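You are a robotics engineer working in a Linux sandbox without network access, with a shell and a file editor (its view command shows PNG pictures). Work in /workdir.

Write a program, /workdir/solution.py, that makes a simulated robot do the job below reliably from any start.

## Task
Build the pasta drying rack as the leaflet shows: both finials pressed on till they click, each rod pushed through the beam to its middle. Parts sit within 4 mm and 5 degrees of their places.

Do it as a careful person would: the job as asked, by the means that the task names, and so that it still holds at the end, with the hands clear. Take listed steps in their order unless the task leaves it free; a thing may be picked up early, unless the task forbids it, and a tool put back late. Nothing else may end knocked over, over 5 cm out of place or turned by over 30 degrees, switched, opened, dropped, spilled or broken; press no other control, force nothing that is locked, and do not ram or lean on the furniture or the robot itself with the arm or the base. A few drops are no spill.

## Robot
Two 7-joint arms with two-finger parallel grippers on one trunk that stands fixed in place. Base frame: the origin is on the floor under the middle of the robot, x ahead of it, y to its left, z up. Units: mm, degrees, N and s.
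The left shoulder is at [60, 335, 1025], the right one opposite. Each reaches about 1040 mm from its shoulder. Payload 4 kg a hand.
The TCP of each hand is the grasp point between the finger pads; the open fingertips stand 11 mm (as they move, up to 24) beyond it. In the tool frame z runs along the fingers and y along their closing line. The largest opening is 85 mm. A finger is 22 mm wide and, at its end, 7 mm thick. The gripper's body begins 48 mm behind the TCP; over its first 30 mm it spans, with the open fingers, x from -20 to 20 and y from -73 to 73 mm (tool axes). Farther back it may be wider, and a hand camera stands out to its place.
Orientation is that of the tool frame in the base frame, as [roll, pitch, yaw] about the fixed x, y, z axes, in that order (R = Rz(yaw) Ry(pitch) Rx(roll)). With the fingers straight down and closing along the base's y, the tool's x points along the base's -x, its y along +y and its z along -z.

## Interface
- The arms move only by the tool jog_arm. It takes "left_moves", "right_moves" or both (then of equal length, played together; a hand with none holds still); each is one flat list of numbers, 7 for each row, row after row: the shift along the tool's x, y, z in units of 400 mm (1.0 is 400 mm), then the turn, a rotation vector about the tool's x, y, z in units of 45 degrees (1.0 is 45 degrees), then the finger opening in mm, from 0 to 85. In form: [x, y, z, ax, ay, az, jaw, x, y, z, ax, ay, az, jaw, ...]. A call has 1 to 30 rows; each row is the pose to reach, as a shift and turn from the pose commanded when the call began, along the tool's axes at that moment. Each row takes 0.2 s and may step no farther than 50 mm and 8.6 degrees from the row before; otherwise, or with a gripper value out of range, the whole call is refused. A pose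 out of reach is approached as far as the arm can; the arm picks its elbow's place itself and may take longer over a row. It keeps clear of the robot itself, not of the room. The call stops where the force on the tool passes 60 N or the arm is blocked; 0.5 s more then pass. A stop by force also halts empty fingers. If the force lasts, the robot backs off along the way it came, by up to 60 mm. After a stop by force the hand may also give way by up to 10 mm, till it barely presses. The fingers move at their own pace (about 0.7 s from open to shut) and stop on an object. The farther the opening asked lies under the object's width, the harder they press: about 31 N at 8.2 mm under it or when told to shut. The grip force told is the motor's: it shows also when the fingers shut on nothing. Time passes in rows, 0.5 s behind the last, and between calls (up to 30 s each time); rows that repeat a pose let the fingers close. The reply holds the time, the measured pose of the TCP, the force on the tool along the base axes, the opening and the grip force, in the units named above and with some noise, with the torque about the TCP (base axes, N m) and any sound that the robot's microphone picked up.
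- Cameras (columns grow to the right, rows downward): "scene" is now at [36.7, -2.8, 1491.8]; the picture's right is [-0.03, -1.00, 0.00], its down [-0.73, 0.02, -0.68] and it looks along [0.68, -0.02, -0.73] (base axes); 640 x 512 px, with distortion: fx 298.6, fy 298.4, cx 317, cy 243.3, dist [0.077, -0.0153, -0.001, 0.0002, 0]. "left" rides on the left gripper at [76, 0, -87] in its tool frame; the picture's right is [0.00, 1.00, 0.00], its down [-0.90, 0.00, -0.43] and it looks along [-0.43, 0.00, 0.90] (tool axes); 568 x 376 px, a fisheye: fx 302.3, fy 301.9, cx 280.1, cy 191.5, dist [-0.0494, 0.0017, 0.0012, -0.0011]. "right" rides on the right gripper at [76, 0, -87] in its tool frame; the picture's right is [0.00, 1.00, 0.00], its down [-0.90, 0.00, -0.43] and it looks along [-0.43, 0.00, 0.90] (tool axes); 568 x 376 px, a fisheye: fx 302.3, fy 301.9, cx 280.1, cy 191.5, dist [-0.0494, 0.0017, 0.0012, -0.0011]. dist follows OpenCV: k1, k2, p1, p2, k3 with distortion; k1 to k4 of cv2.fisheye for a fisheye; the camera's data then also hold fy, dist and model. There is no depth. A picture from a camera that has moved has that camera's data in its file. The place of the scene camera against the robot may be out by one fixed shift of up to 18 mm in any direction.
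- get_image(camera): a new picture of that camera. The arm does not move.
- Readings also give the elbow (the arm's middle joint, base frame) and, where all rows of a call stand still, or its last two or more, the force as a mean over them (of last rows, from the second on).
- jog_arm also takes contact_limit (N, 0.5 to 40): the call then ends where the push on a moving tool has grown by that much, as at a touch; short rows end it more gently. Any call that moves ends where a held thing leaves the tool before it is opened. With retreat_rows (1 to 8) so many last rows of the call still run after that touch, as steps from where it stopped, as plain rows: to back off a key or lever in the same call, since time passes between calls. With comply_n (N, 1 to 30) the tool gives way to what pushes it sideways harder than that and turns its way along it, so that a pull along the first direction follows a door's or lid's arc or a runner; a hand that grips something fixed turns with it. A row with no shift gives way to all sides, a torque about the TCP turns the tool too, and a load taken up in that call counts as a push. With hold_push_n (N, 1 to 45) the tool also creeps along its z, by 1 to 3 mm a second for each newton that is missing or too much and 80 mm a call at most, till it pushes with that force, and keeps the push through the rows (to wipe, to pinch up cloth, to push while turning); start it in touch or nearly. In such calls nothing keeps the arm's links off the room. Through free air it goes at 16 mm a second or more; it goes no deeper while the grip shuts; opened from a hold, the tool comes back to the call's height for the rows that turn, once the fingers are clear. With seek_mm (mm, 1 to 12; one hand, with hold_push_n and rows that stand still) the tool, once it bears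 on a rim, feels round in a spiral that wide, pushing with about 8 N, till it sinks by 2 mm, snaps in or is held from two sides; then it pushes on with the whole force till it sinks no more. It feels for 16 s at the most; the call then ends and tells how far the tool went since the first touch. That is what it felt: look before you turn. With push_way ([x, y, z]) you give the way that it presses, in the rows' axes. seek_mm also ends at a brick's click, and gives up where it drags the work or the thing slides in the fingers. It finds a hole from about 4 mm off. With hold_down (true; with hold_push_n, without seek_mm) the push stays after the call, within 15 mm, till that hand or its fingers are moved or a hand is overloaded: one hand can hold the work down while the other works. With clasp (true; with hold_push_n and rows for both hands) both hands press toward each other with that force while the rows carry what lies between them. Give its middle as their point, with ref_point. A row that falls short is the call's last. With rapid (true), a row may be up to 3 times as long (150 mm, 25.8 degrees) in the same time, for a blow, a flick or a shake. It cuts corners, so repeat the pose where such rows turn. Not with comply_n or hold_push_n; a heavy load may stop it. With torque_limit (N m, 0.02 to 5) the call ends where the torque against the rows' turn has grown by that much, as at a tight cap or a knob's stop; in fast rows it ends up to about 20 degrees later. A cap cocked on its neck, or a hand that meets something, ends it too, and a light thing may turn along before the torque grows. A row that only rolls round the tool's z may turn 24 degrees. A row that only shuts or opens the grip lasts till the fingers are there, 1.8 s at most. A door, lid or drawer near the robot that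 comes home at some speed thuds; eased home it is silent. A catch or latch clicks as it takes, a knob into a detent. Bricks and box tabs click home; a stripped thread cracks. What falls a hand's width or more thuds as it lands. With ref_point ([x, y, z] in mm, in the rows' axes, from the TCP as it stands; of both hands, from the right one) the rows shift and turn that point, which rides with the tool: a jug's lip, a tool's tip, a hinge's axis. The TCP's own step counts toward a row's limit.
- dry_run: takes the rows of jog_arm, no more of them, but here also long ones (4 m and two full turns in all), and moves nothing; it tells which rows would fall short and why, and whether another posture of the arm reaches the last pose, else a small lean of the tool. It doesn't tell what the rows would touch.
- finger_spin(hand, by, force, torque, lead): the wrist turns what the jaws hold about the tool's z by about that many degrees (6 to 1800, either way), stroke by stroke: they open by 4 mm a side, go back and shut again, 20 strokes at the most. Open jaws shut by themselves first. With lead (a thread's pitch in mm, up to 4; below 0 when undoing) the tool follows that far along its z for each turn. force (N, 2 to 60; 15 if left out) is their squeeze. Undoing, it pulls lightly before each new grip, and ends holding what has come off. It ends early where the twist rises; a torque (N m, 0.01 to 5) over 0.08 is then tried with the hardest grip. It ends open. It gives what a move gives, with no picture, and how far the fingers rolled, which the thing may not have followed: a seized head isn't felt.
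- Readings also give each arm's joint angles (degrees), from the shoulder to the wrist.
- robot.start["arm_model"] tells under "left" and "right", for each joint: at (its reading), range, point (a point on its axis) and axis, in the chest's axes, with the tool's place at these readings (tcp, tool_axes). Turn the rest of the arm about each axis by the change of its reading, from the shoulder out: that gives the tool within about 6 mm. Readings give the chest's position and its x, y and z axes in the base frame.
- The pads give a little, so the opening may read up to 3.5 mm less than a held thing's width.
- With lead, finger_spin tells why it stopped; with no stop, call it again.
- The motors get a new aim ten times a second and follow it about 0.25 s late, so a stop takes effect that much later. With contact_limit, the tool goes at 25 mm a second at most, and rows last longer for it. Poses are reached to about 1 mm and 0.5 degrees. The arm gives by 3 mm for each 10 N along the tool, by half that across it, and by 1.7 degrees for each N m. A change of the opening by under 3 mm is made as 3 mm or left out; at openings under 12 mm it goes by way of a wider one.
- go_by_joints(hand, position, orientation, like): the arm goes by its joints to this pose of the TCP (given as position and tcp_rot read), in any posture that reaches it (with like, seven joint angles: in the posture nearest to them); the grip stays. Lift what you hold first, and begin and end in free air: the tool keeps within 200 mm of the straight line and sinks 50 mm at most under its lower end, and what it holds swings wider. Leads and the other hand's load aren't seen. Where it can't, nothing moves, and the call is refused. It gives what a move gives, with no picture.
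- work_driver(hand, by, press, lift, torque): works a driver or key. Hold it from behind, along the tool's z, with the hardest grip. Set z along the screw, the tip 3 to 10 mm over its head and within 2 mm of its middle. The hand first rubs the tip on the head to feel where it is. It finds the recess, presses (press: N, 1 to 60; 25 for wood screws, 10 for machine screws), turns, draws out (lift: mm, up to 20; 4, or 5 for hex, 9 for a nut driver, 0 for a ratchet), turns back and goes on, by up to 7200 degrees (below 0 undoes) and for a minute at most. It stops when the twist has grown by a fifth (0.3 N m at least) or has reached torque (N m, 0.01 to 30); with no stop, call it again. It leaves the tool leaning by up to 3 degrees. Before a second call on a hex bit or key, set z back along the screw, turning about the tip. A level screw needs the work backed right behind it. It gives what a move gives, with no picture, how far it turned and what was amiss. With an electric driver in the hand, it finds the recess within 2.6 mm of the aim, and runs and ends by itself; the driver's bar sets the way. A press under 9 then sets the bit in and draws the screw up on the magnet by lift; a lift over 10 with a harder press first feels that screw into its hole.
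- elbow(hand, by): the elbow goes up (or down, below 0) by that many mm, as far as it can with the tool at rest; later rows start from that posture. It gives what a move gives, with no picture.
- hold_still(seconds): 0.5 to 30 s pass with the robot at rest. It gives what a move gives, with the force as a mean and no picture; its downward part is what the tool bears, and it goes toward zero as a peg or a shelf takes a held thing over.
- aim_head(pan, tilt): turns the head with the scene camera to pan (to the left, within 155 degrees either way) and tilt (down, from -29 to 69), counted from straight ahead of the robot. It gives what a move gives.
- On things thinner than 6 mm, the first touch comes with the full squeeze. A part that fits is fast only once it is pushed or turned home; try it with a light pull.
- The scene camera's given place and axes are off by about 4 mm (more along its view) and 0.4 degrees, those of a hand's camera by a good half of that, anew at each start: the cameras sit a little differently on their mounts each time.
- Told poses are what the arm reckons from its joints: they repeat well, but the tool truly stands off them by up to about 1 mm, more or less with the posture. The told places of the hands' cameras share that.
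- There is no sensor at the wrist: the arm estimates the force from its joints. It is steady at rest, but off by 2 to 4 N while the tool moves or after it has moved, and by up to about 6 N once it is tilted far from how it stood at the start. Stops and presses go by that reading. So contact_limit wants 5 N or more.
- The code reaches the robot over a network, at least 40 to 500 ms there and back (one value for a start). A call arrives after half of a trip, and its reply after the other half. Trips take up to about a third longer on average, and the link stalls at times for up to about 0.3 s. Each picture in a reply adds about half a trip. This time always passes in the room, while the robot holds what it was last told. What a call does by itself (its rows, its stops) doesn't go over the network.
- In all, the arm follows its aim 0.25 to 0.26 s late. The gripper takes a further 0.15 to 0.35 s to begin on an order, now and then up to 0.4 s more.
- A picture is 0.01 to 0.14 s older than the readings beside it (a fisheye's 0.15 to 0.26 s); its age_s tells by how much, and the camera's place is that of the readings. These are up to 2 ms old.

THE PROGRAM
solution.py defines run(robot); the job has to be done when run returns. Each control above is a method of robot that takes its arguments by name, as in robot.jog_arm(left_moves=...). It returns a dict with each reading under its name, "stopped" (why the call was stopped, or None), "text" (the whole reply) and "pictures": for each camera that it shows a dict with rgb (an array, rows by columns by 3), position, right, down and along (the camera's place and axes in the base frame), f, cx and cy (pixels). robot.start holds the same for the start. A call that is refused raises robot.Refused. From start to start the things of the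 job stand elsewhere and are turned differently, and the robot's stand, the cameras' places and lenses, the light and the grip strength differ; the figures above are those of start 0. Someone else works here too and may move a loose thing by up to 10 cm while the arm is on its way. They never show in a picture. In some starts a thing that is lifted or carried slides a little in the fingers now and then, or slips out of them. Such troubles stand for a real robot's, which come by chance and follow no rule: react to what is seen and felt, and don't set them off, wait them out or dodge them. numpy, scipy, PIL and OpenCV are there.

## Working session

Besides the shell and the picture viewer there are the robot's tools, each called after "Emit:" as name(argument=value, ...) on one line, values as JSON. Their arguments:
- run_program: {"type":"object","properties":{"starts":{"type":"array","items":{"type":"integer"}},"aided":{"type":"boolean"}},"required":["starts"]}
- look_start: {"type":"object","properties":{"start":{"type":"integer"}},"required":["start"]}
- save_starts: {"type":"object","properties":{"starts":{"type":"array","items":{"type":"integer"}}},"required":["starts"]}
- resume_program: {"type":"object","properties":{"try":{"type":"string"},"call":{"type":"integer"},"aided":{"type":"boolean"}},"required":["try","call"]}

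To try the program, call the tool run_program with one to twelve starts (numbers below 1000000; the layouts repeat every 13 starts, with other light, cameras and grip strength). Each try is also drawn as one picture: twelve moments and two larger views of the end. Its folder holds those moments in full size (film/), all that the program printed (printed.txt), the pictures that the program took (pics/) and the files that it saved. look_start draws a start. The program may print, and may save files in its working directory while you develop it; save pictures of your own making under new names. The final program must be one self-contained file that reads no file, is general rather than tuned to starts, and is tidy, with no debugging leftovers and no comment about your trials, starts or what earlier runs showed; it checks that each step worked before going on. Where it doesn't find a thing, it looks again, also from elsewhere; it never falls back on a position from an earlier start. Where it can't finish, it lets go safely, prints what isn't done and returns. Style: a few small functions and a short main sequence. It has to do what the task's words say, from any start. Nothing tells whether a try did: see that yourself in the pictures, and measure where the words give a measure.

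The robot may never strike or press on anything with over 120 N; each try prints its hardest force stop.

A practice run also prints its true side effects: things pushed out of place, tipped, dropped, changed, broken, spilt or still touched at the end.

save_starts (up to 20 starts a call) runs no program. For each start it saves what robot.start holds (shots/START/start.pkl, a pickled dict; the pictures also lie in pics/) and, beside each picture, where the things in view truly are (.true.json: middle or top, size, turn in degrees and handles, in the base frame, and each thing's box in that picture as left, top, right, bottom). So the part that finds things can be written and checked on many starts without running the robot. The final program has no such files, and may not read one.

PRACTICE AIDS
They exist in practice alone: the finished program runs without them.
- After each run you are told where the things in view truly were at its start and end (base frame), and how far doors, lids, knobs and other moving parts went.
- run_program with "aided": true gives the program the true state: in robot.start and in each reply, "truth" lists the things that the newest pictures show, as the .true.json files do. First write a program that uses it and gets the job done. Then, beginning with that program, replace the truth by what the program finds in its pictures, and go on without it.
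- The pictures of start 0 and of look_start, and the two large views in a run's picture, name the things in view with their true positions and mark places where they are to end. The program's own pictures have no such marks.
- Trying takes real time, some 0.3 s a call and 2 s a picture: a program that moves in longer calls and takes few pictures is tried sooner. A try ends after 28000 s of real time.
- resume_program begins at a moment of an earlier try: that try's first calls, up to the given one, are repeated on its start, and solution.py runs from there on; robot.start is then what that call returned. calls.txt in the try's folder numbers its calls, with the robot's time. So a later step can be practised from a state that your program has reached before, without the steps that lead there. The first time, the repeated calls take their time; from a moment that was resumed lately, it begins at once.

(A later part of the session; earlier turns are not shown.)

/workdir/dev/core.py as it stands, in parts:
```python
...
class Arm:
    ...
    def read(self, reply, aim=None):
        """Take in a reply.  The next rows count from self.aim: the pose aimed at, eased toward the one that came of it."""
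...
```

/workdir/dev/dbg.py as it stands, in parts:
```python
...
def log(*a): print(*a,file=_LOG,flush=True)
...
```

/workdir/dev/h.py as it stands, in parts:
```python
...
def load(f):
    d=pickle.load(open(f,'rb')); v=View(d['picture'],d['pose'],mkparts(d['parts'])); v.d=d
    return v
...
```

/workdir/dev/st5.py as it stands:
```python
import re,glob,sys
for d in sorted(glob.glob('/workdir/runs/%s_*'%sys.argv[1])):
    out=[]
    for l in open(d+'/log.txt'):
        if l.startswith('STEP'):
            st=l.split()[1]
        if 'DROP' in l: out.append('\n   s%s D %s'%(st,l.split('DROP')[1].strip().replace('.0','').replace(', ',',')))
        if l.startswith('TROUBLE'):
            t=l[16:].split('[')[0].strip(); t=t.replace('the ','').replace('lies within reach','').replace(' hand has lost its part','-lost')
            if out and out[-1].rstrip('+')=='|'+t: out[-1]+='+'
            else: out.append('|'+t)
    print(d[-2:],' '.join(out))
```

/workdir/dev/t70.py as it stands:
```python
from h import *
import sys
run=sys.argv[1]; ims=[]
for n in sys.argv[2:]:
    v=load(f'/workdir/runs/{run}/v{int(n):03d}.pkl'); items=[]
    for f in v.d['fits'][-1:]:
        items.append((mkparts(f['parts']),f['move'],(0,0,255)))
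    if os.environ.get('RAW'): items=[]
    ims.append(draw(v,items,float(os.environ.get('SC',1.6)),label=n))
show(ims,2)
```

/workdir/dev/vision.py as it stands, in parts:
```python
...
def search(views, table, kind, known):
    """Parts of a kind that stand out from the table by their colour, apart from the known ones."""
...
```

Emit:
run_program(starts=[92,93,94,95,96,97,98,99,103,104])

```text
start 92: the program ran to its end; ended at 2398 s after 1035 calls; force stops 0; side effects: none; picture: runs/041_start92/film.png
truly, at the start (base frame, mm): pasta rack base middle [806.0, -46.0, 753.0], turned 75.0 degrees; rack upright middle [596.0, 33.0, 754.0], turned -100.0 degrees; rack upright middle [609.0, -210.0, 754.0], turned -82.0 degrees; rack beam middle [670.0, -118.0, 755.0], turned -91.0 degrees; drying rod middle [654.0, 348.0, 756.0], turned -64.0 degrees; drying rod middle [673.0, 310.0, 756.0], turned -64.0 degrees; drying rod middle [691.0, 272.0, 756.0], turned -64.0 degrees; drying rod middle [710.0, 235.0, 756.0], turned -64.0 degrees; drying rod middle [762.0, -378.0, 756.0], turned -106.0 degrees; drying rod middle [750.0, -418.0, 756.0], turned -106.0 degrees; drying rod middle [738.0, -459.0, 756.0], turned -106.0 degrees; drying rod middle [727.0, -499.0, 756.0], turned -106.0 degrees; rack finial middle [524.0, 151.0, 754.0], turned -162.0 degrees; rack finial middle [608.0, -353.0, 754.0], turned -152.0 degrees; rod rest middle [682.0, 291.0, 746.0], turned -64.0 degrees
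truly, at the end (base frame, mm): pasta rack base middle [810.0, -34.0, 753.0], turned 75.0 degrees; rack upright middle [848.0, 111.0, 854.0], turned 165.0 degrees; rack upright middle [772.0, -179.0, 854.0], turned 75.0 degrees; rack beam middle [810.0, -33.0, 932.0], turned -105.0 degrees; drying rod middle [839.0, 78.0, 932.0], turned -105.0 degrees; drying rod middle [829.0, 46.0, 932.0], turned -105.0 degrees; drying rod middle [824.0, 14.0, 932.0], turned -105.0 degrees; drying rod middle [816.0, -18.0, 932.0], turned -106.0 degrees; drying rod middle [805.0, -49.0, 932.0], turned -105.0 degrees; drying rod middle [799.0, -81.0, 932.0], turned -105.0 degrees; drying rod middle [791.0, -114.0, 932.0], turned -106.0 degrees; drying rod middle [781.0, -145.0, 932.0], turned -105.0 degrees; rack finial middle [848.0, 112.0, 961.0], turned 169.0 degrees; rack finial middle [772.0, -179.0, 961.0], turned -71.0 degrees; rod rest middle [682.0, 291.0, 746.0], turned -64.0 degrees; red tape gun middle [694.0, 614.0, 769.0], turned 10.0 degrees
Trouble: the left hand has lost its part
Trouble: the right hand has lost its part
Trouble: the left hand has lost its part
Trouble: the base is not where it should be
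Trouble: the base is not where it should be
Trouble: the base is not where it should be
Trouble: the left hand has lost its part
Trouble: the right hand has lost its part
Trouble: the right hand has lost its part
Trouble: the right hand has lost its part
The rack is built.

start 93: the program ran to its end; ended at 1506 s after 758 calls; force stops 0; side effects: none; picture: runs/041_start93/film.png
truly, at the start (base frame, mm): pasta rack base middle [786.0, 11.0, 753.0], turned -95.0 degrees; rack upright middle [580.0, 111.0, 754.0], turned -90.0 degrees; rack upright middle [571.0, -125.0, 754.0], turned -88.0 degrees; rack beam middle [656.0, 4.0, 755.0], turned -97.0 degrees; drying rod middle [654.0, 387.0, 756.0], turned -65.0 degrees; drying rod middle [671.0, 349.0, 756.0], turned -65.0 degrees; drying rod middle [689.0, 311.0, 756.0], turned -65.0 degrees; drying rod middle [706.0, 273.0, 756.0], turned -65.0 degrees; drying rod middle [747.0, -325.0, 756.0], turned -82.0 degrees; drying rod middle [753.0, -367.0, 756.0], turned -82.0 degrees; drying rod middle [759.0, -409.0, 756.0], turned -82.0 degrees; drying rod middle [764.0, -450.0, 756.0], turned -82.0 degrees; rack finial middle [532.0, 36.0, 754.0], turned 162.0 degrees; rack finial middle [519.0, -56.0, 754.0], turned 128.0 degrees; rod rest middle [680.0, 330.0, 746.0], turned -65.0 degrees; rod rest middle [756.0, -388.0, 746.0], turned -82.0 degrees
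truly, at the end (base frame, mm): pasta rack base middle [785.0, 11.0, 753.0], turned -95.0 degrees; rack upright middle [799.0, 160.0, 853.0], turned 175.0 degrees; rack upright middle [772.0, -139.0, 853.0], turned -5.0 degrees; rack beam middle [786.0, 10.0, 932.0], turned -95.0 degrees; drying rod middle [796.0, 125.0, 932.0], turned -95.0 degrees; drying rod middle [794.0, 92.0, 932.0], turned -95.0 degrees; drying rod middle [790.0, 60.0, 932.0], turned -95.0 degrees; drying rod middle [790.0, 27.0, 932.0], turned -95.0 degrees; drying rod middle [787.0, -6.0, 932.0], turned -95.0 degrees; drying rod middle [782.0, -39.0, 932.0], turned -96.0 degrees; drying rod middle [777.0, -72.0, 932.0], turned -96.0 degrees; drying rod middle [776.0, -105.0, 932.0], turned -96.0 degrees; rack finial middle [799.0, 160.0, 961.0], turned 152.0 degrees; rack finial middle [772.0, -139.0, 961.0], turned 95.0 degrees; rod rest middle [680.0, 330.0, 746.0], turned -66.0 degrees; rod rest middle [756.0, -388.0, 746.0], turned -83.0 degrees
Trouble: the left hand has lost its part
Trouble: the left hand has lost its part
Trouble: the right hand has lost its part
Trouble: the right hand has lost its part
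Trouble: the right hand has lost its part
The rack is built.

start 94: the program ran to its end; ended at 1366 s after 756 calls; force stops 0; side effects: none; picture: runs/041_start94/film.png
truly, at the start (base frame, mm): pasta rack base middle [787.0, -65.0, 753.0], turned -87.0 degrees; rack upright middle [570.0, 132.0, 754.0], turned -86.0 degrees; rack upright middle [578.0, -133.0, 754.0], turned -93.0 degrees; rack beam middle [638.0, -83.0, 755.0], turned -87.0 degrees; drying rod middle [732.0, 402.0, 756.0], turned -87.0 degrees; drying rod middle [734.0, 360.0, 756.0], turned -87.0 degrees; drying rod middle [736.0, 318.0, 756.0], turned -87.0 degrees; drying rod middle [738.0, 276.0, 756.0], turned -87.0 degrees; drying rod middle [716.0, -327.0, 756.0], turned -106.0 degrees; drying rod middle [704.0, -368.0, 756.0], turned -106.0 degrees; drying rod middle [692.0, -408.0, 756.0], turned -106.0 degrees; drying rod middle [680.0, -448.0, 756.0], turned -106.0 degrees; rack finial middle [684.0, 139.0, 754.0], turned -162.0 degrees; rack finial middle [521.0, -202.0, 754.0], turned -2.0 degrees; rod rest middle [735.0, 339.0, 746.0], turned -87.0 degrees; rod rest middle [698.0, -388.0, 746.0], turned -106.0 degrees
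truly, at the end (base frame, mm): pasta rack base middle [787.0, -65.0, 753.0], turned -87.0 degrees; rack upright middle [780.0, 85.0, 853.0], turned -177.0 degrees; rack upright middle [794.0, -215.0, 853.0], turned 2.0 degrees; rack beam middle [787.0, -65.0, 932.0], turned -87.0 degrees; drying rod middle [781.0, 50.0, 932.0], turned -88.0 degrees; drying rod middle [782.0, 17.0, 932.0], turned -87.0 degrees; drying rod middle [783.0, -16.0, 932.0], turned -88.0 degrees; drying rod middle [787.0, -49.0, 932.0], turned -87.0 degrees; drying rod middle [787.0, -82.0, 932.0], turned -88.0 degrees; drying rod middle [790.0, -115.0, 932.0], turned -88.0 degrees; drying rod middle [792.0, -148.0, 932.0], turned -87.0 degrees; drying rod middle [793.0, -181.0, 932.0], turned -87.0 degrees; rack finial middle [780.0, 85.0, 961.0], turned -166.0 degrees; rack finial middle [794.0, -215.0, 961.0], turned -52.0 degrees; rod rest middle [698.0, -388.0, 746.0], turned -106.0 degrees; rod rest middle [735.0, 339.0, 746.0], turned -87.0 degrees
Trouble: the right hand has lost its part
Trouble: the left hand has lost its part
Trouble: the left hand has lost its part
Trouble: the left hand has lost its part
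The rack is built.

start 95: the program ran to its end; ended at 1974 s after 820 calls; force stops 0; side effects: none; picture: runs/041_start95/film.png
truly, at the start (base frame, mm): pasta rack base middle [795.0, -35.0, 753.0], turned -107.0 degrees; rack upright middle [574.0, 82.0, 754.0], turned -83.0 degrees; rack upright middle [563.0, -213.0, 754.0], turned -87.0 degrees; rack beam middle [652.0, -14.0, 755.0], turned -88.0 degrees; drying rod middle [766.0, 381.0, 756.0], turned -91.0 degrees; drying rod middle [765.0, 339.0, 756.0], turned -91.0 degrees; drying rod middle [765.0, 297.0, 756.0], turned -91.0 degrees; drying rod middle [764.0, 255.0, 756.0], turned -91.0 degrees; drying rod middle [752.0, -291.0, 756.0], turned -80.0 degrees; drying rod middle [759.0, -332.0, 756.0], turned -80.0 degrees; drying rod middle [767.0, -373.0, 756.0], turned -80.0 degrees; drying rod middle [775.0, -415.0, 756.0], turned -80.0 degrees; rack finial middle [511.0, 54.0, 754.0], turned 124.0 degrees; rack finial middle [496.0, -280.0, 754.0], turned 65.0 degrees; rod rest middle [763.0, -353.0, 746.0], turned -80.0 degrees
truly, at the end (base frame, mm): pasta rack base middle [795.0, -35.0, 753.0], turned -107.0 degrees; rack upright middle [838.0, 109.0, 853.0], turned 163.0 degrees; rack upright middle [752.0, -179.0, 853.0], turned 73.0 degrees; rack beam middle [795.0, -35.0, 932.0], turned -107.0 degrees; drying rod middle [828.0, 75.0, 932.0], turned -107.0 degrees; drying rod middle [817.0, 44.0, 932.0], turned -107.0 degrees; drying rod middle [808.0, 13.0, 932.0], turned -107.0 degrees; drying rod middle [798.0, -19.0, 932.0], turned -108.0 degrees; drying rod middle [790.0, -51.0, 932.0], turned -107.0 degrees; drying rod middle [780.0, -82.0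, 932.0], turned -107.0 degrees; drying rod middle [771.0, -114.0, 932.0], turned -107.0 degrees; drying rod middle [764.0, -146.0, 932.0], turned -107.0 degrees; rack finial middle [838.0, 109.0, 961.0], turned 108.0 degrees; rack finial middle [752.0, -179.0, 961.0], turned 138.0 degrees
truly, parts that move: brown carton right bottom flap turns from 90 (shut) to 0 (open) degrees: -0 at the start, -0 to -0 on the way, -0 at the end
Trouble: the left hand has lost its part
Trouble: the right hand has lost its part
Trouble: the base is not where it should be
Trouble: the finial is not where it was
Trouble: the right hand has lost its part
Trouble: the right hand has lost its part
The rack is built.

start 96: the program ran to its end; ended at 2045 s after 923 calls; force stops 0; side effects: none; picture: runs/041_start96/film.png
truly, at the start (base frame, mm): pasta rack base middle [830.0, -114.0, 753.0], turned -93.0 degrees; rack upright middle [559.0, 96.0, 754.0], turned -103.0 degrees; rack upright middle [529.0, -180.0, 754.0], turned -88.0 degrees; rack beam middle [660.0, -100.0, 755.0], turned -94.0 degrees; drying rod middle [734.0, 376.0, 756.0], turned -79.0 degrees; drying rod middle [742.0, 335.0, 756.0], turned -79.0 degrees; drying rod middle [750.0, 293.0, 756.0], turned -79.0 degrees; drying rod middle [758.0, 252.0, 756.0], turned -79.0 degrees; drying rod middle [746.0, -367.0, 756.0], turned -73.0 degrees; drying rod middle [758.0, -407.0, 756.0], turned -73.0 degrees; drying rod middle [770.0, -447.0, 756.0], turned -73.0 degrees; drying rod middle [782.0, -487.0, 756.0], turned -73.0 degrees; rack finial middle [724.0, 73.0, 754.0], turned -165.0 degrees; rack finial middle [718.0, -259.0, 754.0], turned 8.0 degrees; rod rest middle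 [764.0, -427.0, 746.0], turned -73.0 degrees
truly, at the end (base frame, mm): pasta rack base middle [830.0, -114.0, 753.0], turned -94.0 degrees; rack upright middle [839.0, 35.0, 853.0], turned 176.0 degrees; rack upright middle [821.0, -264.0, 853.0], turned 86.0 degrees; rack beam middle [830.0, -115.0, 932.0], turned -94.0 degrees; drying rod middle [837.0, 1.0, 932.0], turned -94.0 degrees; drying rod middle [834.0, -32.0, 932.0], turned -94.0 degrees; drying rod middle [832.0, -65.0, 932.0], turned -94.0 degrees; drying rod middle [831.0, -98.0, 932.0], turned -94.0 degrees; drying rod middle [831.0, -131.0, 932.0], turned -94.0 degrees; drying rod middle [828.0, -164.0, 932.0], turned -94.0 degrees; drying rod middle [826.0, -197.0, 932.0], turned -94.0 degrees; drying rod middle [823.0, -230.0, 932.0], turned -94.0 degrees; rack finial middle [839.0, 35.0, 961.0], turned -168.0 degrees; rack finial middle [821.0, -264.0, 961.0], turned -2.0 degrees; rod rest middle [764.0, -427.0, 746.0], turned -73.0 degrees
truly, parts that move: brown carton right bottom flap turns from 90 (shut) to 0 (open) degrees: -0 at the start, -0 to -0 on the way, -0 at the end
Trouble: the right hand has lost its part
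Trouble: the upright is not where it was
Trouble: the right hand has lost its part
Trouble: the left hand has lost its part
Trouble: the left hand has lost its part
Trouble: the left hand has lost its part
Trouble: the right hand has lost its part
The rack is built.

start 97: the program ran to its end; ended at 2016 s after 999 calls; force stops 0; side effects: none; picture: runs/041_start97/film.png
truly, at the start (base frame, mm): pasta rack base middle [772.0, -65.0, 753.0], turned -102.0 degrees; rack upright middle [566.0, 126.0, 754.0], turned -93.0 degrees; rack upright middle [568.0, -170.0, 754.0], turned -94.0 degrees; rack beam middle [630.0, 7.0, 755.0], turned -88.0 degrees; drying rod middle [665.0, 405.0, 756.0], turned -96.0 degrees; drying rod middle [661.0, 364.0, 756.0], turned -96.0 degrees; drying rod middle [656.0, 322.0, 756.0], turned -96.0 degrees; drying rod middle [652.0, 280.0, 756.0], turned -96.0 degrees; drying rod middle [727.0, -367.0, 756.0], turned -55.0 degrees; drying rod middle [751.0, -401.0, 756.0], turned -55.0 degrees; drying rod middle [775.0, -436.0, 756.0], turned -55.0 degrees; drying rod middle [799.0, -470.0, 756.0], turned -55.0 degrees; rack finial middle [509.0, 147.0, 754.0], turned 64.0 degrees; rack finial middle [619.0, -212.0, 754.0], turned -93.0 degrees; rod rest middle [658.0, 343.0, 746.0], turned -96.0 degrees
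truly, at the end (base frame, mm): pasta rack base middle [771.0, -65.0, 753.0], turned -102.0 degrees; rack upright middle [803.0, 82.0, 853.0], turned 168.0 degrees; rack upright middle [740.0, -212.0, 853.0], turned -12.0 degrees; rack beam middle [771.0, -65.0, 932.0], turned -102.0 degrees; drying rod middle [796.0, 48.0, 932.0], turned -102.0 degrees; drying rod middle [789.0, 15.0, 932.0], turned -102.0 degrees; drying rod middle [774.0, -49.0, 932.0], turned -101.0 degrees; drying rod middle [782.0, -17.0, 932.0], turned -102.0 degrees; drying rod middle [768.0, -81.0, 932.0], turned -101.0 degrees; drying rod middle [761.0, -113.0, 932.0], turned -102.0 degrees; drying rod middle [754.0, -145.0, 932.0], turned -101.0 degrees; drying rod middle [748.0, -178.0, 932.0], turned -102.0 degrees; rack finial middle [803.0, 82.0, 961.0], turned 42.0 degrees; rack finial middle [740.0, -212.0, 961.0], turned -118.0 degrees; rod rest middle [658.0, 343.0, 746.0], turned -96.0 degrees; rod rest middle [763.0, -418.0, 746.0], turned -55.0 degrees
Trouble: the right hand has lost its part
Trouble: the right hand has lost its part
Trouble: the right hand has lost its part
Trouble: the right hand has lost its part
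Trouble: the right hand has lost its part
Trouble: the right hand has lost its part
The rack is built.

start 98: the program ran to its end; ended at 1755 s after 875 calls; force stops 0; side effects: none; picture: runs/041_start98/film.png
truly, at the start (base frame, mm): pasta rack base middle [831.0, -152.0, 753.0], turned -82.0 degrees; rack upright middle [584.0, 1.0, 754.0], turned -89.0 degrees; rack upright middle [591.0, -260.0, 754.0], turned -85.0 degrees; rack beam middle [661.0, -188.0, 755.0], turned -93.0 degrees; drying rod middle [664.0, 299.0, 756.0], turned -70.0 degrees; drying rod middle [679.0, 259.0, 756.0], turned -70.0 degrees; drying rod middle [693.0, 220.0, 756.0], turned -70.0 degrees; drying rod middle [707.0, 180.0, 756.0], turned -70.0 degrees; drying rod middle [689.0, -441.0, 756.0], turned -112.0 degrees; drying rod middle [674.0, -480.0, 756.0], turned -112.0 degrees; drying rod middle [658.0, -519.0, 756.0], turned -112.0 degrees; drying rod middle [643.0, -558.0, 756.0], turned -112.0 degrees; rack finial middle [529.0, 14.0, 754.0], turned -53.0 degrees; rack finial middle [525.0, -195.0, 754.0], turned -7.0 degrees; rod rest middle [686.0, 239.0, 746.0], turned -70.0 degrees; rod rest middle [666.0, -500.0, 746.0], turned -112.0 degrees
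truly, at the end (base frame, mm): pasta rack base middle [833.0, -152.0, 753.0], turned -82.0 degrees; rack upright middle [811.0, -4.0, 853.0], turned -172.0 degrees; rack upright middle [854.0, -301.0, 853.0], turned 8.0 degrees; rack beam middle [832.0, -152.0, 932.0], turned -82.0 degrees; drying rod middle [798.0, -40.0, 931.0], turned -82.0 degrees; drying rod middle [815.0, -71.0, 932.0], turned -82.0 degrees; drying rod middle [817.0, -105.0, 932.0], turned -81.0 degrees; drying rod middle [825.0, -136.0, 932.0], turned -81.0 degrees; drying rod middle [828.0, -169.0, 932.0], turned -81.0 degrees; drying rod middle [834.0, -202.0, 932.0], turned -82.0 degrees; drying rod middle [842.0, -234.0, 932.0], turned -82.0 degrees; drying rod middle [744.0, -282.0, 903.0], turned -73.0 degrees; rack finial middle [811.0, -4.0, 961.0], turned -17.0 degrees; rack finial middle [854.0, -301.0, 961.0], turned -65.0 degrees; rod rest middle [666.0, -500.0, 746.0], turned -111.0 degrees; red tape gun middle [694.0, 564.0, 769.0], turned 10.0 degrees
Trouble: the right hand has lost its part
Trouble: the right hand has lost its part
Trouble: the finial is not where it was
Trouble: the right hand has lost its part
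Trouble: the left hand has lost its part
Trouble: the fingers missed the rod
Trouble: the fingers missed the rod
Trouble: the fingers missed the rod
Trouble: the fingers missed the rod
Trouble: the fingers missed the rod
Trouble: the fingers missed the rod
Trouble: the fingers missed the rod
Stopped: the fingers missed the rod
Not done: rod, centring

start 99: the program ran to its end; ended at 1610 s after 813 calls; force stops 0; side effects: none; picture: runs/041_start99/film.png
truly, at the start (base frame, mm): pasta rack base middle [829.0, 10.0, 753.0], turned -79.0 degrees; rack upright middle [603.0, 144.0, 754.0], turned -79.0 degrees; rack upright middle [634.0, -144.0, 754.0], turned -83.0 degrees; rack beam middle [691.0, -24.0, 755.0], turned -90.0 degrees; drying rod middle [748.0, 427.0, 756.0], turned -78.0 degrees; drying rod middle [757.0, 386.0, 756.0], turned -78.0 degrees; drying rod middle [765.0, 345.0, 756.0], turned -78.0 degrees; drying rod middle [774.0, 304.0, 756.0], turned -78.0 degrees; drying rod middle [700.0, -342.0, 756.0], turned -80.0 degrees; drying rod middle [707.0, -383.0, 756.0], turned -80.0 degrees; drying rod middle [714.0, -425.0, 756.0], turned -80.0 degrees; drying rod middle [721.0, -466.0, 756.0], turned -80.0 degrees; rack finial middle [673.0, 213.0, 754.0], turned -54.0 degrees; rack finial middle [765.0, -256.0, 754.0], turned 22.0 degrees; rod rest middle [710.0, -404.0, 746.0], turned -80.0 degrees; brown carton right bottom flap middle [660.0, 900.0, 744.0], turned to -0.0 degrees (shut 90.0, open 0.0)
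truly, at the end (base frame, mm): pasta rack base middle [833.0, -8.0, 753.0], turned -79.0 degrees; rack upright middle [805.0, 139.0, 853.0], turned 101.0 degrees; rack upright middle [861.0, -155.0, 853.0], turned 11.0 degrees; rack beam middle [834.0, -8.0, 932.0], turned -79.0 degrees; drying rod middle [811.0, 105.0, 932.0], turned -79.0 degrees; drying rod middle [817.0, 72.0, 932.0], turned -79.0 degrees; drying rod middle [824.0, 40.0, 932.0], turned -80.0 degrees; drying rod middle [829.0, 7.0, 932.0], turned -79.0 degrees; drying rod middle [836.0, -25.0, 932.0], turned -80.0 degrees; drying rod middle [844.0, -57.0, 932.0], turned -79.0 degrees; drying rod middle [850.0, -89.0, 932.0], turned -80.0 degrees; drying rod middle [855.0, -122.0, 932.0], turned -79.0 degrees; rack finial middle [805.0, 139.0, 961.0], turned -72.0 degrees; rack finial middle [861.0, -155.0, 961.0], turned 27.0 degrees; rod rest middle [710.0, -404.0, 746.0], turned -80.0 degrees
truly, parts that move: brown carton right bottom flap turns from 90 (shut) to 0 (open) degrees: -0 at the start, -0 to -0 on the way, -0 at the end
Trouble: the left hand has lost its part
Trouble: the upright is not where it was
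Trouble: the left hand has lost its part
Trouble: the left hand has lost its part
The rack is built.

start 103: the program ran to its end; ended at 2076 s after 984 calls; force stops 0; side effects: none; picture: runs/041_start103/film.png
truly, at the start (base frame, mm): pasta rack base middle [453.0, 621.0, 753.0], turned -38.0 degrees; rack upright middle [260.0, 557.0, 754.0], turned -50.0 degrees; rack upright middle [430.0, 384.0, 754.0], turned -46.0 degrees; rack beam middle [440.0, 462.0, 755.0], turned -44.0 degrees; drying rod middle [122.0, 844.0, 756.0], turned -53.0 degrees; drying rod middle [148.0, 811.0, 756.0], turned -53.0 degrees; drying rod middle [173.0, 777.0, 756.0], turned -53.0 degrees; drying rod middle [199.0, 744.0, 756.0], turned -53.0 degrees; drying rod middle [693.0, 403.0, 756.0], turned -12.0 degrees; drying rod middle [734.0, 394.0, 756.0], turned -12.0 degrees; drying rod middle [775.0, 385.0, 756.0], turned -12.0 degrees; drying rod middle [816.0, 377.0, 756.0], turned -12.0 degrees; rack finial middle [281.0, 451.0, 754.0], turned 37.0 degrees; rack finial middle [491.0, 237.0, 754.0], turned -143.0 degrees; pasta rack leaflet middle [697.0, 758.0, 873.0], turned -49.0 degrees; rod rest middle [754.0, 390.0, 746.0], turned -12.0 degrees
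truly, at the end (base frame, mm): pasta rack base middle [443.0, 633.0, 753.0], turned -36.0 degrees; rack upright middle [323.0, 722.0, 853.0], turned -37.0 degrees; rack upright middle [563.0, 544.0, 853.0], turned 53.0 degrees; rack beam middle [443.0, 633.0, 932.0], turned -36.0 degrees; drying rod middle [402.0, 661.0, 932.0], turned 143.0 degrees; drying rod middle [349.0, 700.0, 932.0], turned 143.0 degrees; drying rod middle [376.0, 681.0, 932.0], turned -37.0 degrees; drying rod middle [429.0, 642.0, 932.0], turned 143.0 degrees; drying rod middle [455.0, 622.0, 932.0], turned -38.0 degrees; drying rod middle [482.0, 603.0, 932.0], turned -37.0 degrees; drying rod middle [509.0, 584.0, 932.0], turned -37.0 degrees; drying rod middle [535.0, 564.0, 932.0], turned -37.0 degrees; rack finial middle [323.0, 722.0, 961.0], turned 120.0 degrees; rack finial middle [563.0, 544.0, 961.0], turned -164.0 degrees; rod rest middle [754.0, 390.0, 746.0], turned -12.0 degrees
Trouble: the left hand has lost its part
Trouble: the left hand has lost its part
Trouble: the left hand has lost its part
Trouble: the base is not where it should be
Trouble: the base is not where it should be
Trouble: the left hand has lost its part
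Trouble: the left hand has lost its part
Trouble: the left hand has lost its part
The rack is built.

start 104: the program ran to its end; ended at 1516 s after 781 calls; force stops 0; side effects: none; picture: runs/041_start104/film.png
truly, at the start (base frame, mm): pasta rack base middle [794.0, -82.0, 753.0], turned -87.0 degrees; rack upright middle [584.0, 108.0, 754.0], turned -97.0 degrees; rack upright middle [584.0, -137.0, 754.0], turned -92.0 degrees; rack beam middle [523.0, -16.0, 755.0], turned 90.0 degrees; drying rod middle [739.0, 395.0, 756.0], turned -112.0 degrees; drying rod middle [723.0, 356.0, 756.0], turned -112.0 degrees; drying rod middle [707.0, 318.0, 756.0], turned -112.0 degrees; drying rod middle [691.0, 279.0, 756.0], turned -112.0 degrees; drying rod middle [670.0, -365.0, 756.0], turned -52.0 degrees; drying rod middle [696.0, -398.0, 756.0], turned -52.0 degrees; drying rod middle [722.0, -431.0, 756.0], turned -52.0 degrees; drying rod middle [749.0, -464.0, 756.0], turned -52.0 degrees; rack finial middle [662.0, 90.0, 754.0], turned -144.0 degrees; rack finial middle [649.0, -90.0, 754.0], turned -161.0 degrees; rod rest middle [715.0, 337.0, 746.0], turned -112.0 degrees; rod rest middle [709.0, -414.0, 746.0], turned -52.0 degrees
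truly, at the end (base frame, mm): pasta rack base middle [794.0, -83.0, 753.0], turned -87.0 degrees; rack upright middle [786.0, 67.0, 853.0], turned -177.0 degrees; rack upright middle [802.0, -232.0, 853.0], turned 3.0 degrees; rack beam middle [795.0, -82.0, 932.0], turned 93.0 degrees; drying rod middle [791.0, 33.0, 932.0], turned -88.0 degrees; drying rod middle [791.0, 0.0, 932.0], turned -87.0 degrees; drying rod middle [794.0, -33.0, 932.0], turned -88.0 degrees; drying rod middle [794.0, -66.0, 932.0], turned -87.0 degrees; drying rod middle [796.0, -99.0, 932.0], turned -87.0 degrees; drying rod middle [796.0, -132.0, 932.0], turned -87.0 degrees; drying rod middle [799.0, -165.0, 932.0], turned -87.0 degrees; drying rod middle [798.0, -198.0, 932.0], turned -87.0 degrees; rack finial middle [786.0, 67.0, 961.0], turned -150.0 degrees; rack finial middle [802.0, -232.0, 961.0], turned -164.0 degrees; rod rest middle [716.0, 338.0, 746.0], turned -113.0 degrees; rod rest middle [709.0, -414.0, 746.0], turned -52.0 degrees
Trouble: the right hand has lost its part
Trouble: the rod is not where it should be
Trouble: the right hand has lost its part
The rack is built.
```

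```bash
cd /workdir && python dev/st5.py 041 | cut -c1-150; grep -l "leant\|hardest press\|blocked" runs/041_*/log.txt; grep -h "< recover" runs/041_*/log.txt | awk '{print $3,$4,$5}' | tr -d '[,' | awk '{printf "%s; ", $0}'
```

```text
03 
   s0 D upright [335,713,868] |left-lost 
   s1 D upright [556,538,862] |left-lost 
   s3 D finial [323,721,970] |left-lost |base is not where it should be+ 
   s6 D rod [333,621,934] |left-lost 
   s10 D rod [458,573,933] |left-lost 
   s11 D rod [469,530,933] |left-lost
04 
   s1 D upright [801,-232,863] |right-lost |rod is not where it should be 
   s10 D rod [771,-133,933] |right-lost
92 
   s0 D upright [844,99,868] |left-lost 
   s1 D upright [768,-191,869] |right-lost 
   s2 D beam [808,-36,950] |left-lost |base is not where it should be++ 
   s3 D finial [848,112,971] |left-lost 
   s4 D finial [772,-179,974] |right-lost 
   s5 D rod [788,91,933] |right-lost 
   s12 D rod [757,-140,932] |right-lost
93 
   s3 D finial [800,161,970] |left-lost 
   s4 D finial [773,-138,975] |left-lost 
   s5 D rod [727,132,933] |right-lost 
   s10 D rod [695,-30,933] |right-lost 
   s12 D rod [726,-100,933] |right-lost
94 
   s4 D finial [793,-214,975] |right-lost 
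   s5 D rod [720,48,933] |left-lost 
   s7 D rod [707,-20,933] |left-lost 
   s9 D rod [731,-85,933] |left-lost
95 
   s0 D upright [838,108,867] |left-lost 
   s2 D beam [795,-36,950] |right-lost |base is not where it should be |finial is not where it was 
   s9 D rod [775,-45,933] |right-lost 
   s10 D rod [724,-65,932] |right-lost
96 |right-lost |upright is not where it was |right-lost 
   s3 D finial [839,35,971] |left-lost+ 
   s7 D rod [758,-61,933] |left-lost 
   s12 D rod [804,-229,932] |right-lost
97 
   s2 D beam [772,-64,964] |right-lost 
   s4 D finial [741,-211,970] |right-lost 
   s7 D rod [703,1,934] |right-lost 
   s8 D rod [706,-34,934] |right-lost 
   s9 D rod [757,-78,934] |right-lost 
   s10 D rod [695,-99,934] |right-lost
98 
   s1 D upright [850,-300,868] |right-lost+ |finial is not where it was 
   s4 D finial [855,-301,970] |right-lost 
   s9 D rod [793,-174,933] |left-lost |fingers missed rod++++++
99 
   s0 D upright [801,157,868] |left-lost |upright is not where it was 
   s6 D rod [768,64,933] |left-lost 
   s7 D rod [773,31,933] |left-lost
-2.3 148.6 104.2; 0.1 -149.5 99.7; -0.5 149.2 213.1; None  ; -75.1 82.9 176.1; -38.2 -48.3 177.2; -66.0 -80.8 176.3; -1.6 -148.9 104.1; None  ; -26.4 -49.2 177.6; -2.2 148.5 103.5; -2.1 -148.6 104.1; -0.1 -0.5 178.9; -2.0 148.7 211.7; -1.3 -149.7 213.1; -54.0 115.8 176.7; -26.2 -114.8 177.7; -1.1 149.8 213.5; 0.7 -149.9 207.3; -70.0 115.5 176.1; -86.2 -47.9 175.7; -50.0 -115.6 176.9; -1.3 -149.6 213.2; -63.9 115.8 176.4; -78.7 49.5 175.9; -56.0 -16.5 176.6; -1.4 149.0 103.8; -0.5 -0.0 179.1; None  ; -17.8 -15.7 177.9; -60.5 -48.7 176.5; None  ; None  ; None  ; -1.3 149.5 213.3; None  ; -75.9 49.6 176.0; -16.9 -115.2 177.9; 0.4 0.3 178.8; -1.7 -149.2 212.9; -80.6 50.0 175.9; -73.6 16.9 176.1; -12.9 -15.7 178.1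; -69.0 -48.4 176.2; -1.6 -148.2 104.2; None  ; None  ; -1.0 -149.2 212.7; -42.9 -16.0 177.1; -92.8 -106.1 175.4; -82.4 -110.4 175.8; -96.5 -110.3 175.3; -90.2 -111.3 175.5; -82.9 -114.8 175.7; -89.5 -113.7 175.5; -2.0 148.9 104.5; None  ; -50.0 82.5 176.9; -51.2 49.1 176.8; 
```

```bash
cd /workdir && n=$(grep -n "DROP rod" runs/041_start98/log.txt | tail -1 | cut -d: -f1); m=$(grep -n "fingers missed" runs/041_start98/log.txt | head -2 | tail -1 | cut -d: -f1); echo $n $m; grep -n "^STEP\|^TROUBLE\|SURVEY\|DROP\|< recover\|< plan_taking" runs/041_start98/log.txt | tail -42 | sed 's/, /,/g' | cut -c1-190
```

```text
1873 2299
1732:STEP 7 rod 413
1734:  < plan_taking ('left',(-72,54,0),[692.3,218.7,755.9,0.0,0.0,20.0],[0.0,0.0,0.0],'')
1783:STEP 8 rod 443
1785:  < plan_taking ('left',(-72,54,0),[705.3,178.7,756.0,0.0,-0.0,19.8],[0.0,0.0,0.0],'')
1834:STEP 9 rod 473
1836:  < plan_taking ('left',(-72,54,0),[687.5,-438.6,756.1,-0.0,-0.0,-21.4],[-12.0,0.0,0.0],'')
1873:  DROP rod [793.0,-174.0,933.0]
1878:TROUBLE Trouble the left hand has lost its part ['insert','slide_rod','_drop','move','read']
2007:  SURVEY [833.1,-149.4,753.4,0.0,0.0,8.2] [('rod',656.0,-517.0,756.0),('rod',640.0,-556.0,756.0),('rod',672.0,-478.0,756.0)]
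2008:STEP 9 rod 549
2035:  < recover [-42.9,-16.0,177.1,0.0,-1.9,-0.4]
2067:STEP 10 rod 569
2069:  < plan_taking ('right',(-72,47,0),[671.8,-478.1,755.9,0.0,0.0,-21.5],[-12.0,0.0,0.0],'')
2115:STEP 11 rod 596
2117:  < plan_taking ('right',(-72,47,0),[656.4,-517.3,756.0,0.0,0.0,-21.5],[-12.0,0.0,0.0],'')
2163:STEP 12 rod 623
2165:  < plan_taking ('right',(54,45,0),[640.5,-556.1,756.0,0.0,0.0,-21.4],[0.0,0.0,0.0],'')
2225:TROUBLE Trouble the fingers missed the rod ['set_right','shift_rod','grip_part','grasp']
2247:  SURVEY [830.3,-150.7,753.1,0.0,-0.0,8.2] []
2248:STEP 12 rod 676
2271:  < recover [-92.8,-106.1,175.4,0.1,-1.9,-5.7]
2299:TROUBLE Trouble the fingers missed the rod ['set_right','shift_rod','grip_part','grasp']
2321:  SURVEY [830.0,-150.4,753.0,0.0,-0.0,8.3] []
2322:STEP 12 rod 713
2347:  < recover [-82.4,-110.4,175.8,0.1,-1.9,-3.8]
2374:TROUBLE Trouble the fingers missed the rod ['set_right','shift_rod','grip_part','grasp']
2396:  SURVEY [829.8,-149.9,753.0,0.0,-0.0,8.3] []
2397:STEP 12 rod 749
2420:  < recover [-96.5,-110.3,175.3,0.1,-1.9,-3.2]
2446:TROUBLE Trouble the fingers missed the rod ['set_right','shift_rod','grip_part','grasp']
2467:  SURVEY [830.1,-150.4,753.1,0.0,-0.0,8.3] []
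2468:STEP 12 rod 783
2494:  < recover [-90.2,-111.3,175.5,0.0,-1.9,-2.7]
2520:TROUBLE Trouble the fingers missed the rod ['set_right','shift_rod','grip_part','grasp']
2542:  SURVEY [830.2,-150.2,753.1,0.0,-0.0,8.3] []
2543:STEP 12 rod 818
2570:  < recover [-82.9,-114.8,175.7,0.0,-1.9,-0.3]
2596:TROUBLE Trouble the fingers missed the rod ['set_right','shift_rod','grip_part','grasp']
2618:  SURVEY [830.0,-150.0,753.1,0.0,-0.0,8.3] []
2619:STEP 12 rod 853
2646:  < recover [-89.5,-113.7,175.5,0.0,-1.9,-1.0]
2668:TROUBLE Trouble the fingers missed the rod ['set_right','shift_rod','grip_part','grasp']
```

```bash
cd /workdir && sed -n '2178,2226p' runs/041_start98/log.txt | grep -v 's6 share' | sed 's/, /,/g; s/  */ /g; s/ q\[[^]]*\]//; s/stopped in row.*/STOP/' | cut -c1-150; cd dev; v=$(sed -n '2178,2226p' ../runs/041_start98/log.txt | grep 'look v' | sed 's/.*v//' | tail -4 | tr '\n' ' '); echo $v; SC=1.5 python t70.py 041_start98 $v
```

```text
 1264.3 r move [693.2,-579.1,859.6] F[1.2,2.8,1.4] w11.6/28.1 e[0.1,0.7,0.3,0.1,-0.3,-0.1] 
 1266.9 r gbj [742.7,-310.8,980.7] F[1.5,2.6,1.3] w11.6/27.2 dq 4 
 1267.6 r move [742.6,-310.4,980.7] F[1.2,2.6,1.4] w11.6/27.9 e[-0.1,-0.2,-0.1,-0.2,0.1,0.2] 
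 look v109
 fit v109 base+5 s2 share 0.90 d[0.3,-0.1,0.4,-0.2,-0.1,-0.2] at [834.0,-153.4,753.9] 0.2s
 fit v109 rod s7 share 0.64 d[3.4,0.0,2.1,-0.1,2.0,0.1] at [692.5,-310.5,968.5] 0.0s
 > line_up
 1270.6 r move [777.9,-282.8,944.0] F[1.8,2.6,1.5] w11.6/28.0 e[-0.1,-0.3,0.9,-0.0,0.2,0.1] 
 look v110
 fit v110 base+5 s2 share 0.88 d[-0.3,0.2,0.4,-0.2,-0.1,0.1] at [833.7,-153.2,753.9] 0.2s
 fit v110 rod s7 share 0.73 d[-0.8,-0.1,1.4,-0.0,-0.6,0.0] at [727.5,-283.3,932.6] 0.0s
 1273.3 r move [782.2,-284.0,945.4] F[1.4,3.6,1.6] w11.6/27.9 e[0.1,0.5,0.1,0.0,0.0,-0.1] 
 > start_rod
 1274.6 r move [797.2,-281.6,945.7] F[0.6,2.1,2.9] w11.6/27.5 e[0.3,0.2,0.2,0.1,-0.0,-0.1] cl 
 look v111
 fit v111 beam+2 s1 share 0.88 d[0.5,0.3,0.2,0.0,1.2,0.1] at [837.8,-151.8,932.5] 0.1s
 1277.0 r move [805.1,-280.2,946.6] F[-2.0,2.3,2.4] w11.6/28.2 e[0.0,-0.5,-1.0,0.1,-0.0,-0.1] cl 
 < start_rod True
 1278.2 r move [805.6,-280.1,945.1] F[1.3,3.0,1.6] w27.5/0.0 
 1280.3 r move [735.5,-330.4,1015.5] F[1.6,3.2,2.3] w27.5/0.0 e[-0.1,-0.0,-0.1,0.0,0.0,0.1] 
 look v112
 fit v112 base+5 s2 share 0.87 d[0.1,-0.0,0.2,-0.2,-0.2,0.0] at [833.8,-153.2,753.7] 0.2s
 > sight_seated
 fit v112 rod s0.1 share 0.61 d[0.0,-0.1,-0.0,0.0,-0.0,5.4] at [756.6,-289.4,927.1] 0.0s
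 fit v112 rod s3 share 0.73 d[-0.3,0.2,0.0,0.0,-0.0,0.2] at [780.6,-283.6,928.5] 0.0s
 < sight_seated [-70.6,-122.3,174.6,-0.2,-3.2,5.6]
 > shift_rod
 1284.2 r gbj [670.5,-309.6,1024.4] F[2.0,2.3,3.0] w27.5/0.0 dq 3 
 1285.4 r move [705.1,-302.2,975.2] F[0.0,1.8,2.4] w27.5/0.1 e[-0.2,0.6,0.4,-0.2,-0.2,-0.1] 
 look v113
 fit v113 base+5 s2 share 0.88 d[-0.0,0.3,0.1,-0.2,-0.2,0.1] at [833.8,-152.9,753.6] 0.3s
 fit v113 rod s0.1 share 0.72 d[-0.0,0.0,-0.0,-0.0,-0.0,0.3] at [779.9,-277.0,930.0] 0.0s
 fit v113 rod s3 share 0.79 d[-0.0,0.1,-0.0,-0.0,-0.0,0.0] at [755.2,-280.7,929.1] 0.0s
 1288.2 r move [679.0,-292.1,977.6] F[1.6,2.3,1.9] w27.5/0.0 e[-0.4,0.1,0.0,-0.0,-0.2,0.1] 
 look v114
 fit v114 base+5 s2 share 0.93 d[-0.0,-0.3,-0.0,-0.2,-0.2,0.1] at [833.8,-153.2,753.5] 0.2s
 fit v114 rod s0.1 share 0.65 d[-0.0,0.2,-0.0,0.0,-0.0,0.2] at [755.4,-280.7,926.9] 0.0s
 fit v114 rod s3 share 0.69 d[-0.5,0.1,-0.0,0.0,-0.0,0.1] at [753.9,-280.9,926.8] 0.0s
 1290.8 r move [676.7,-291.6,973.9] F[1.9,2.4,1.9] w27.5/0.0 e[-0.1,-0.7,0.0,-0.1,-0.4,-0.1] 
 1292.9 r move [679.5,-292.4,935.3] F[1.2,3.1,2.0] w27.5/0.1 e[-0.2,0.4,0.8,0.1,-0.1,0.1] cl 
 1294.2 r move [679.5,-292.4,935.2] F[1.3,3.1,2.0] w0.0/22.7 
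 1295.4 r move [679.5,-292.4,935.3] F[1.3,3.1,2.0] w27.9/0.1 
TROUBLE Trouble the fingers missed the rod ['set_right','shift_rod','grip_part','grasp']
 > withdraw
111 112 113 114
```

View /workdir/pics/a.png

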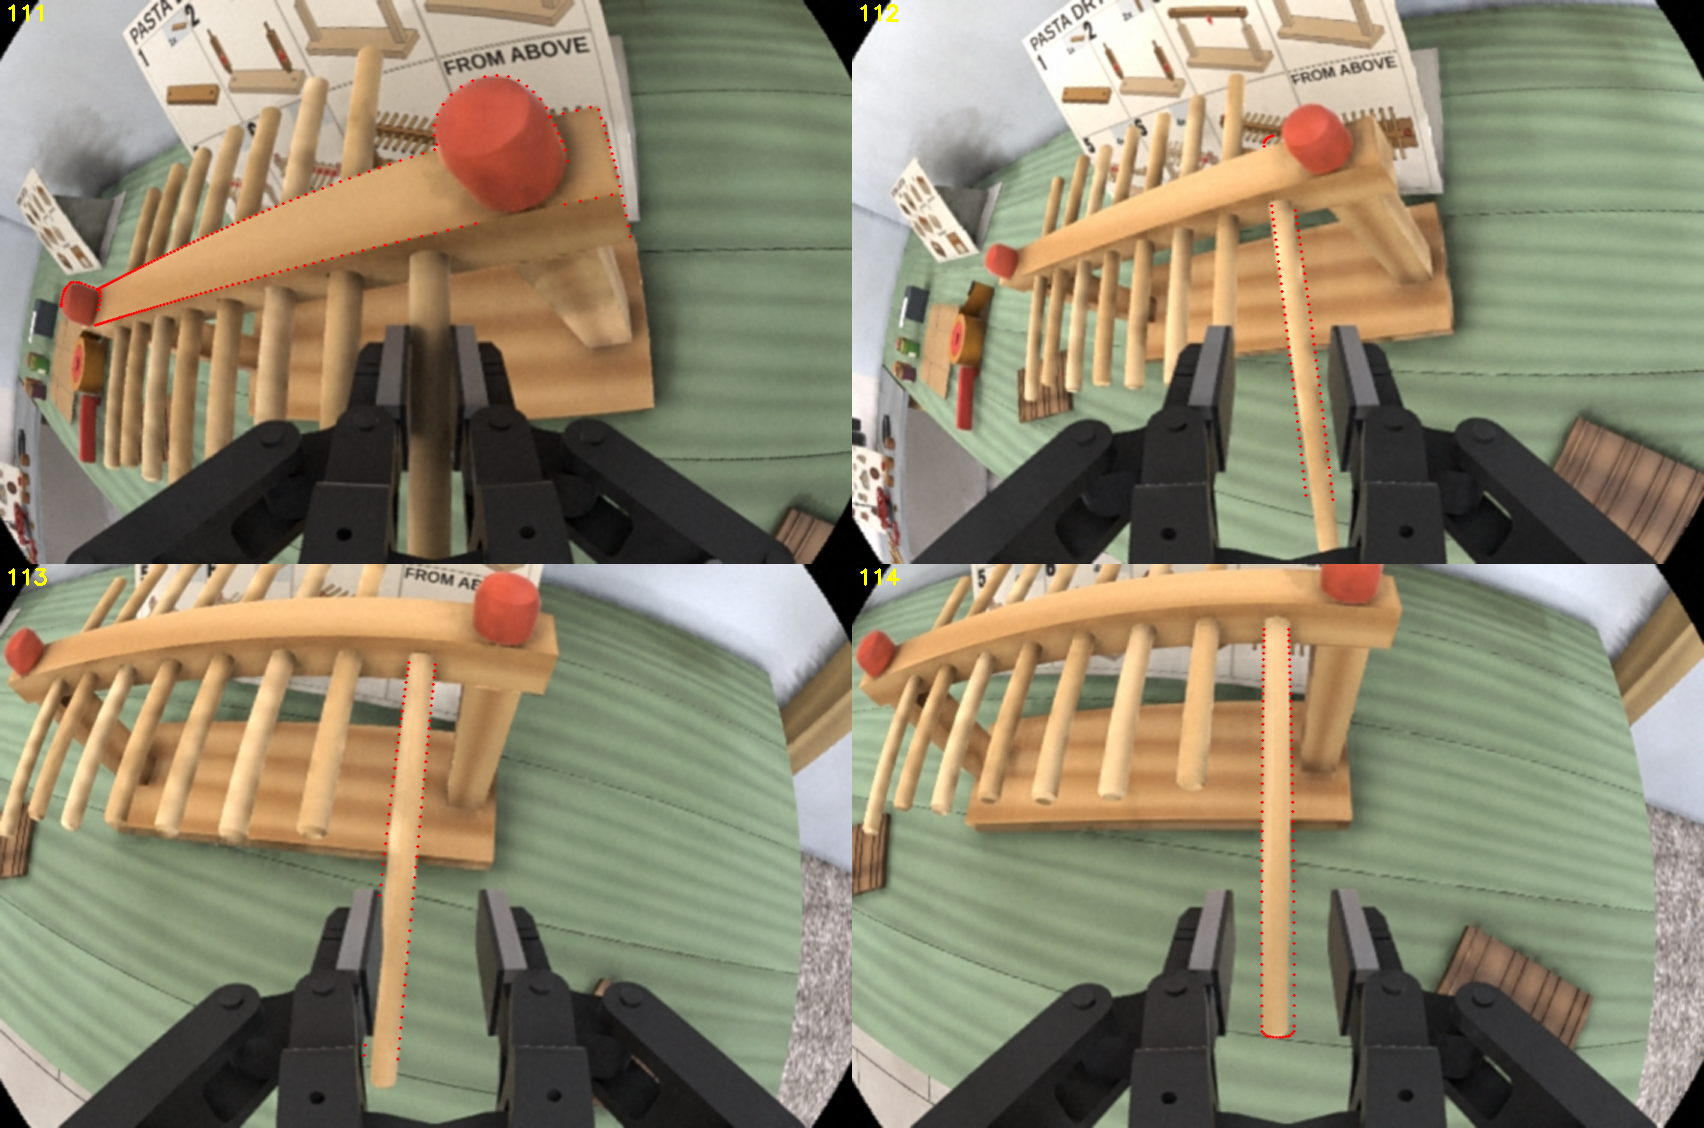

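```bash
cd /workdir && for s in 92 95 99 103 104; do echo "== $s"; awk '/^STEP/{s=$2; if(s!=p){printf "\n s%s:",s}; p=s; k=0} /fit v[0-9]* base.* s2 /{ match($0,/at \[[^]]*\]/); a=substr($0,RSTART+4,RLENGTH-5); split(a,v,", "); x=int(v[1]); y=int(v[2]); if((x-px)^2+(y-py)^2>12 || $6<0.6){printf " [%s %s %d,%d]",$2,$6,x,y}; px=x;py=y} /DROP/{printf " DROP"} /SURVEY/{printf " SV%d,%d",substr($2,2),$3} /TROUBLE/{printf " T:%s",$4} /< start_rod False/{printf " F"} /shift_rod$/{printf " sh"} /press_home$/{printf " ph"}' runs/041_start$s/log.txt | grep -v ':$' | tr -d '\n' | cut -c1-1100; echo; done
```

```text
== 92
 SV805,-48 [v8 0.99 805,-46] DROP T:left SV806,-46 s1: DROP T:right SV807,-34 [v33 0.65 810,-33] s2: DROP T:left SV808,-34 [v50 0.50 810,-33] T:base SV808,-34 [v60 0.52 810,-33] T:base SV808,-34 [v70 0.51 810,-33] T:base SV808,-34 [v80 0.55 811,-33] s3: DROP T:left SV807,-34 ph s4: DROP T:right SV807,-34 ph s5: DROP T:right SV808,-34 sh s12: DROP T:right SV808,-36 sh

== 95
 SV794,-36 [v8 0.98 795,-35] DROP T:left SV795,-35 s2: DROP T:right SV794,-35 [v37 0.49 795,-34] T:base SV795,-35 [v47 0.55 794,-35] s3: T:finial SV794,-35 s9: DROP T:right SV794,-36 s10: F F F DROP T:right SV794,-36 sh

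== 99
 SV827,9 [v8 0.98 828,9] DROP T:left SV832,-7 [v19 0.83 832,-7] s1: T:upright SV831,-8 s6: DROP T:left SV832,-7 sh s7: DROP T:left SV832,-8 sh s10: F sh s11: sh s12: F F F F sh

== 103
 SV452,617 [v12 1.00 454,620] DROP T:left SV439,629 [v23 0.70 440,632] s1: [v26 0.99 438,629] DROP T:left SV443,630 [v37 0.71 442,633] s3: DROP T:left SV443,631 ph s5: F F [v69 0.46 442,633] T:base SV442,631 [v79 0.54 442,634] T:base SV443,631 [v83 0.70 446,637] [v86 0.56 447,637] [v88 0.86 442,632] sh s6: sh DROP T:left SV442,629 sh s7: sh s8: F F F sh s9: sh s10: DROP T:left SV442,629 sh s11: F DROP T:left SV443,631 sh

== 104
 SV792,-84 [v8 0.96 791,-84] s1: DROP T:right SV793,-84 s5: T:rod SV792,-84 SV792,-84 s9: sh s10: sh DROP T:right SV792,-85 sh s11: F F sh s12: F F sh
```

```bash
cd /workdir && python - <<'E'
import json,glob,re
for t in json.load(open('shots/90/pics/000_scene.true.json')) if isinstance(json.load(open('shots/90/pics/000_scene.true.json')),list) else json.load(open('shots/90/pics/000_scene.true.json')).get('things',[]):
    if 'rest' in t['name']: print(t); break
out=[]
for d in sorted(glob.glob('runs/0[234]*_*')):
    try: L=open(d+'/log.txt').read().split('\n')
    except: continue
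    cur=None
    for l in L:
        if l.startswith('STEP'):
            if cur: out.append(cur+['ok'])
            cur=None; kind=l.split()[2]
        m=re.search(r"< plan_taking \('(\w)\w+', \(?([-\d]+), ([-\d]+).*?\[([-\d.]+), ([-\d.]+), ([-\d.]+)",l)
        if m and kind=='rod':
            if cur: out.append(cur+['next'])
            cur=[d[5:8]+'_'+d.split('start')[1],m[1],int(m[2]),int(m[3]),float(m[6]),'relay' in l] if float(m[6])<751 else None
        if cur and 'DROP' in l: cur=None
        if cur and l.startswith('TROUBLE'): out.append(cur+[l[16:].replace("'",'')[:75]]); cur=None
print(len(out))
for o in out: print(*o)
E
```

```text
{'name': 'rod rest', 'centre': [160.0, 794.0, 746.0], 'size': [158.0, 90.0, 13.0], 'yaw': -53.0, 'tilt': 0, 'foot_top_z': [740.0, 753.0], 'box': [152, 241, 217, 266]}Traceback (most recent call last):
  File "<stdin>", line 12, in <module>
IndexError: list index out of range
```

```bash
cd /workdir && cat > dev/st10.py <<'E'
import json,glob,re
out=[]
for d in sorted(glob.glob('/workdir/runs/0[234]*_*')):
    try: L=open(d+'/log.txt').read().split('\n')
    except: continue
    cur=None; kind=''
    for l in L:
        if l.startswith('STEP'):
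            if cur: out.append(cur+['ok'])
            cur=None; kind=(l.split()+[''])[2]
        m=re.search(r"< plan_taking \('(\w)\w+', \(?([-\d]+), ([-\d]+).*?\[([-\d.]+), ([-\d.]+), ([-\d.]+)",l)
        if m and kind=='rod':
            if cur: out.append(cur+['next'])
            cur=[d[14:17]+'_'+d.split('start')[1],m[1],int(m[2]),int(m[3]),'relay'*('relay' in l),''] if float(m[6])<751 else None
        if cur and 'DROP' in l: cur=None
        if cur and 'start_rod False' in l: cur[-1]+='F'
        if cur and l.startswith('TROUBLE'): out.append(cur+[l[16:].replace("'",'')[:75]]); cur=None
print(len(out))
for o in out: print(*o)
E
python dev/st10.py
```

```text
6
029_52 l -72 54   ok
029_57 l -72 54   ok
029_57 r -72 54   ok
039_78 l -72 47  FFFF the fingers cannot get down to the rod [set_right, shift_rod, grip_part]
039_90 l 55 25  FF ok
041_103 l 55 25   ok
```

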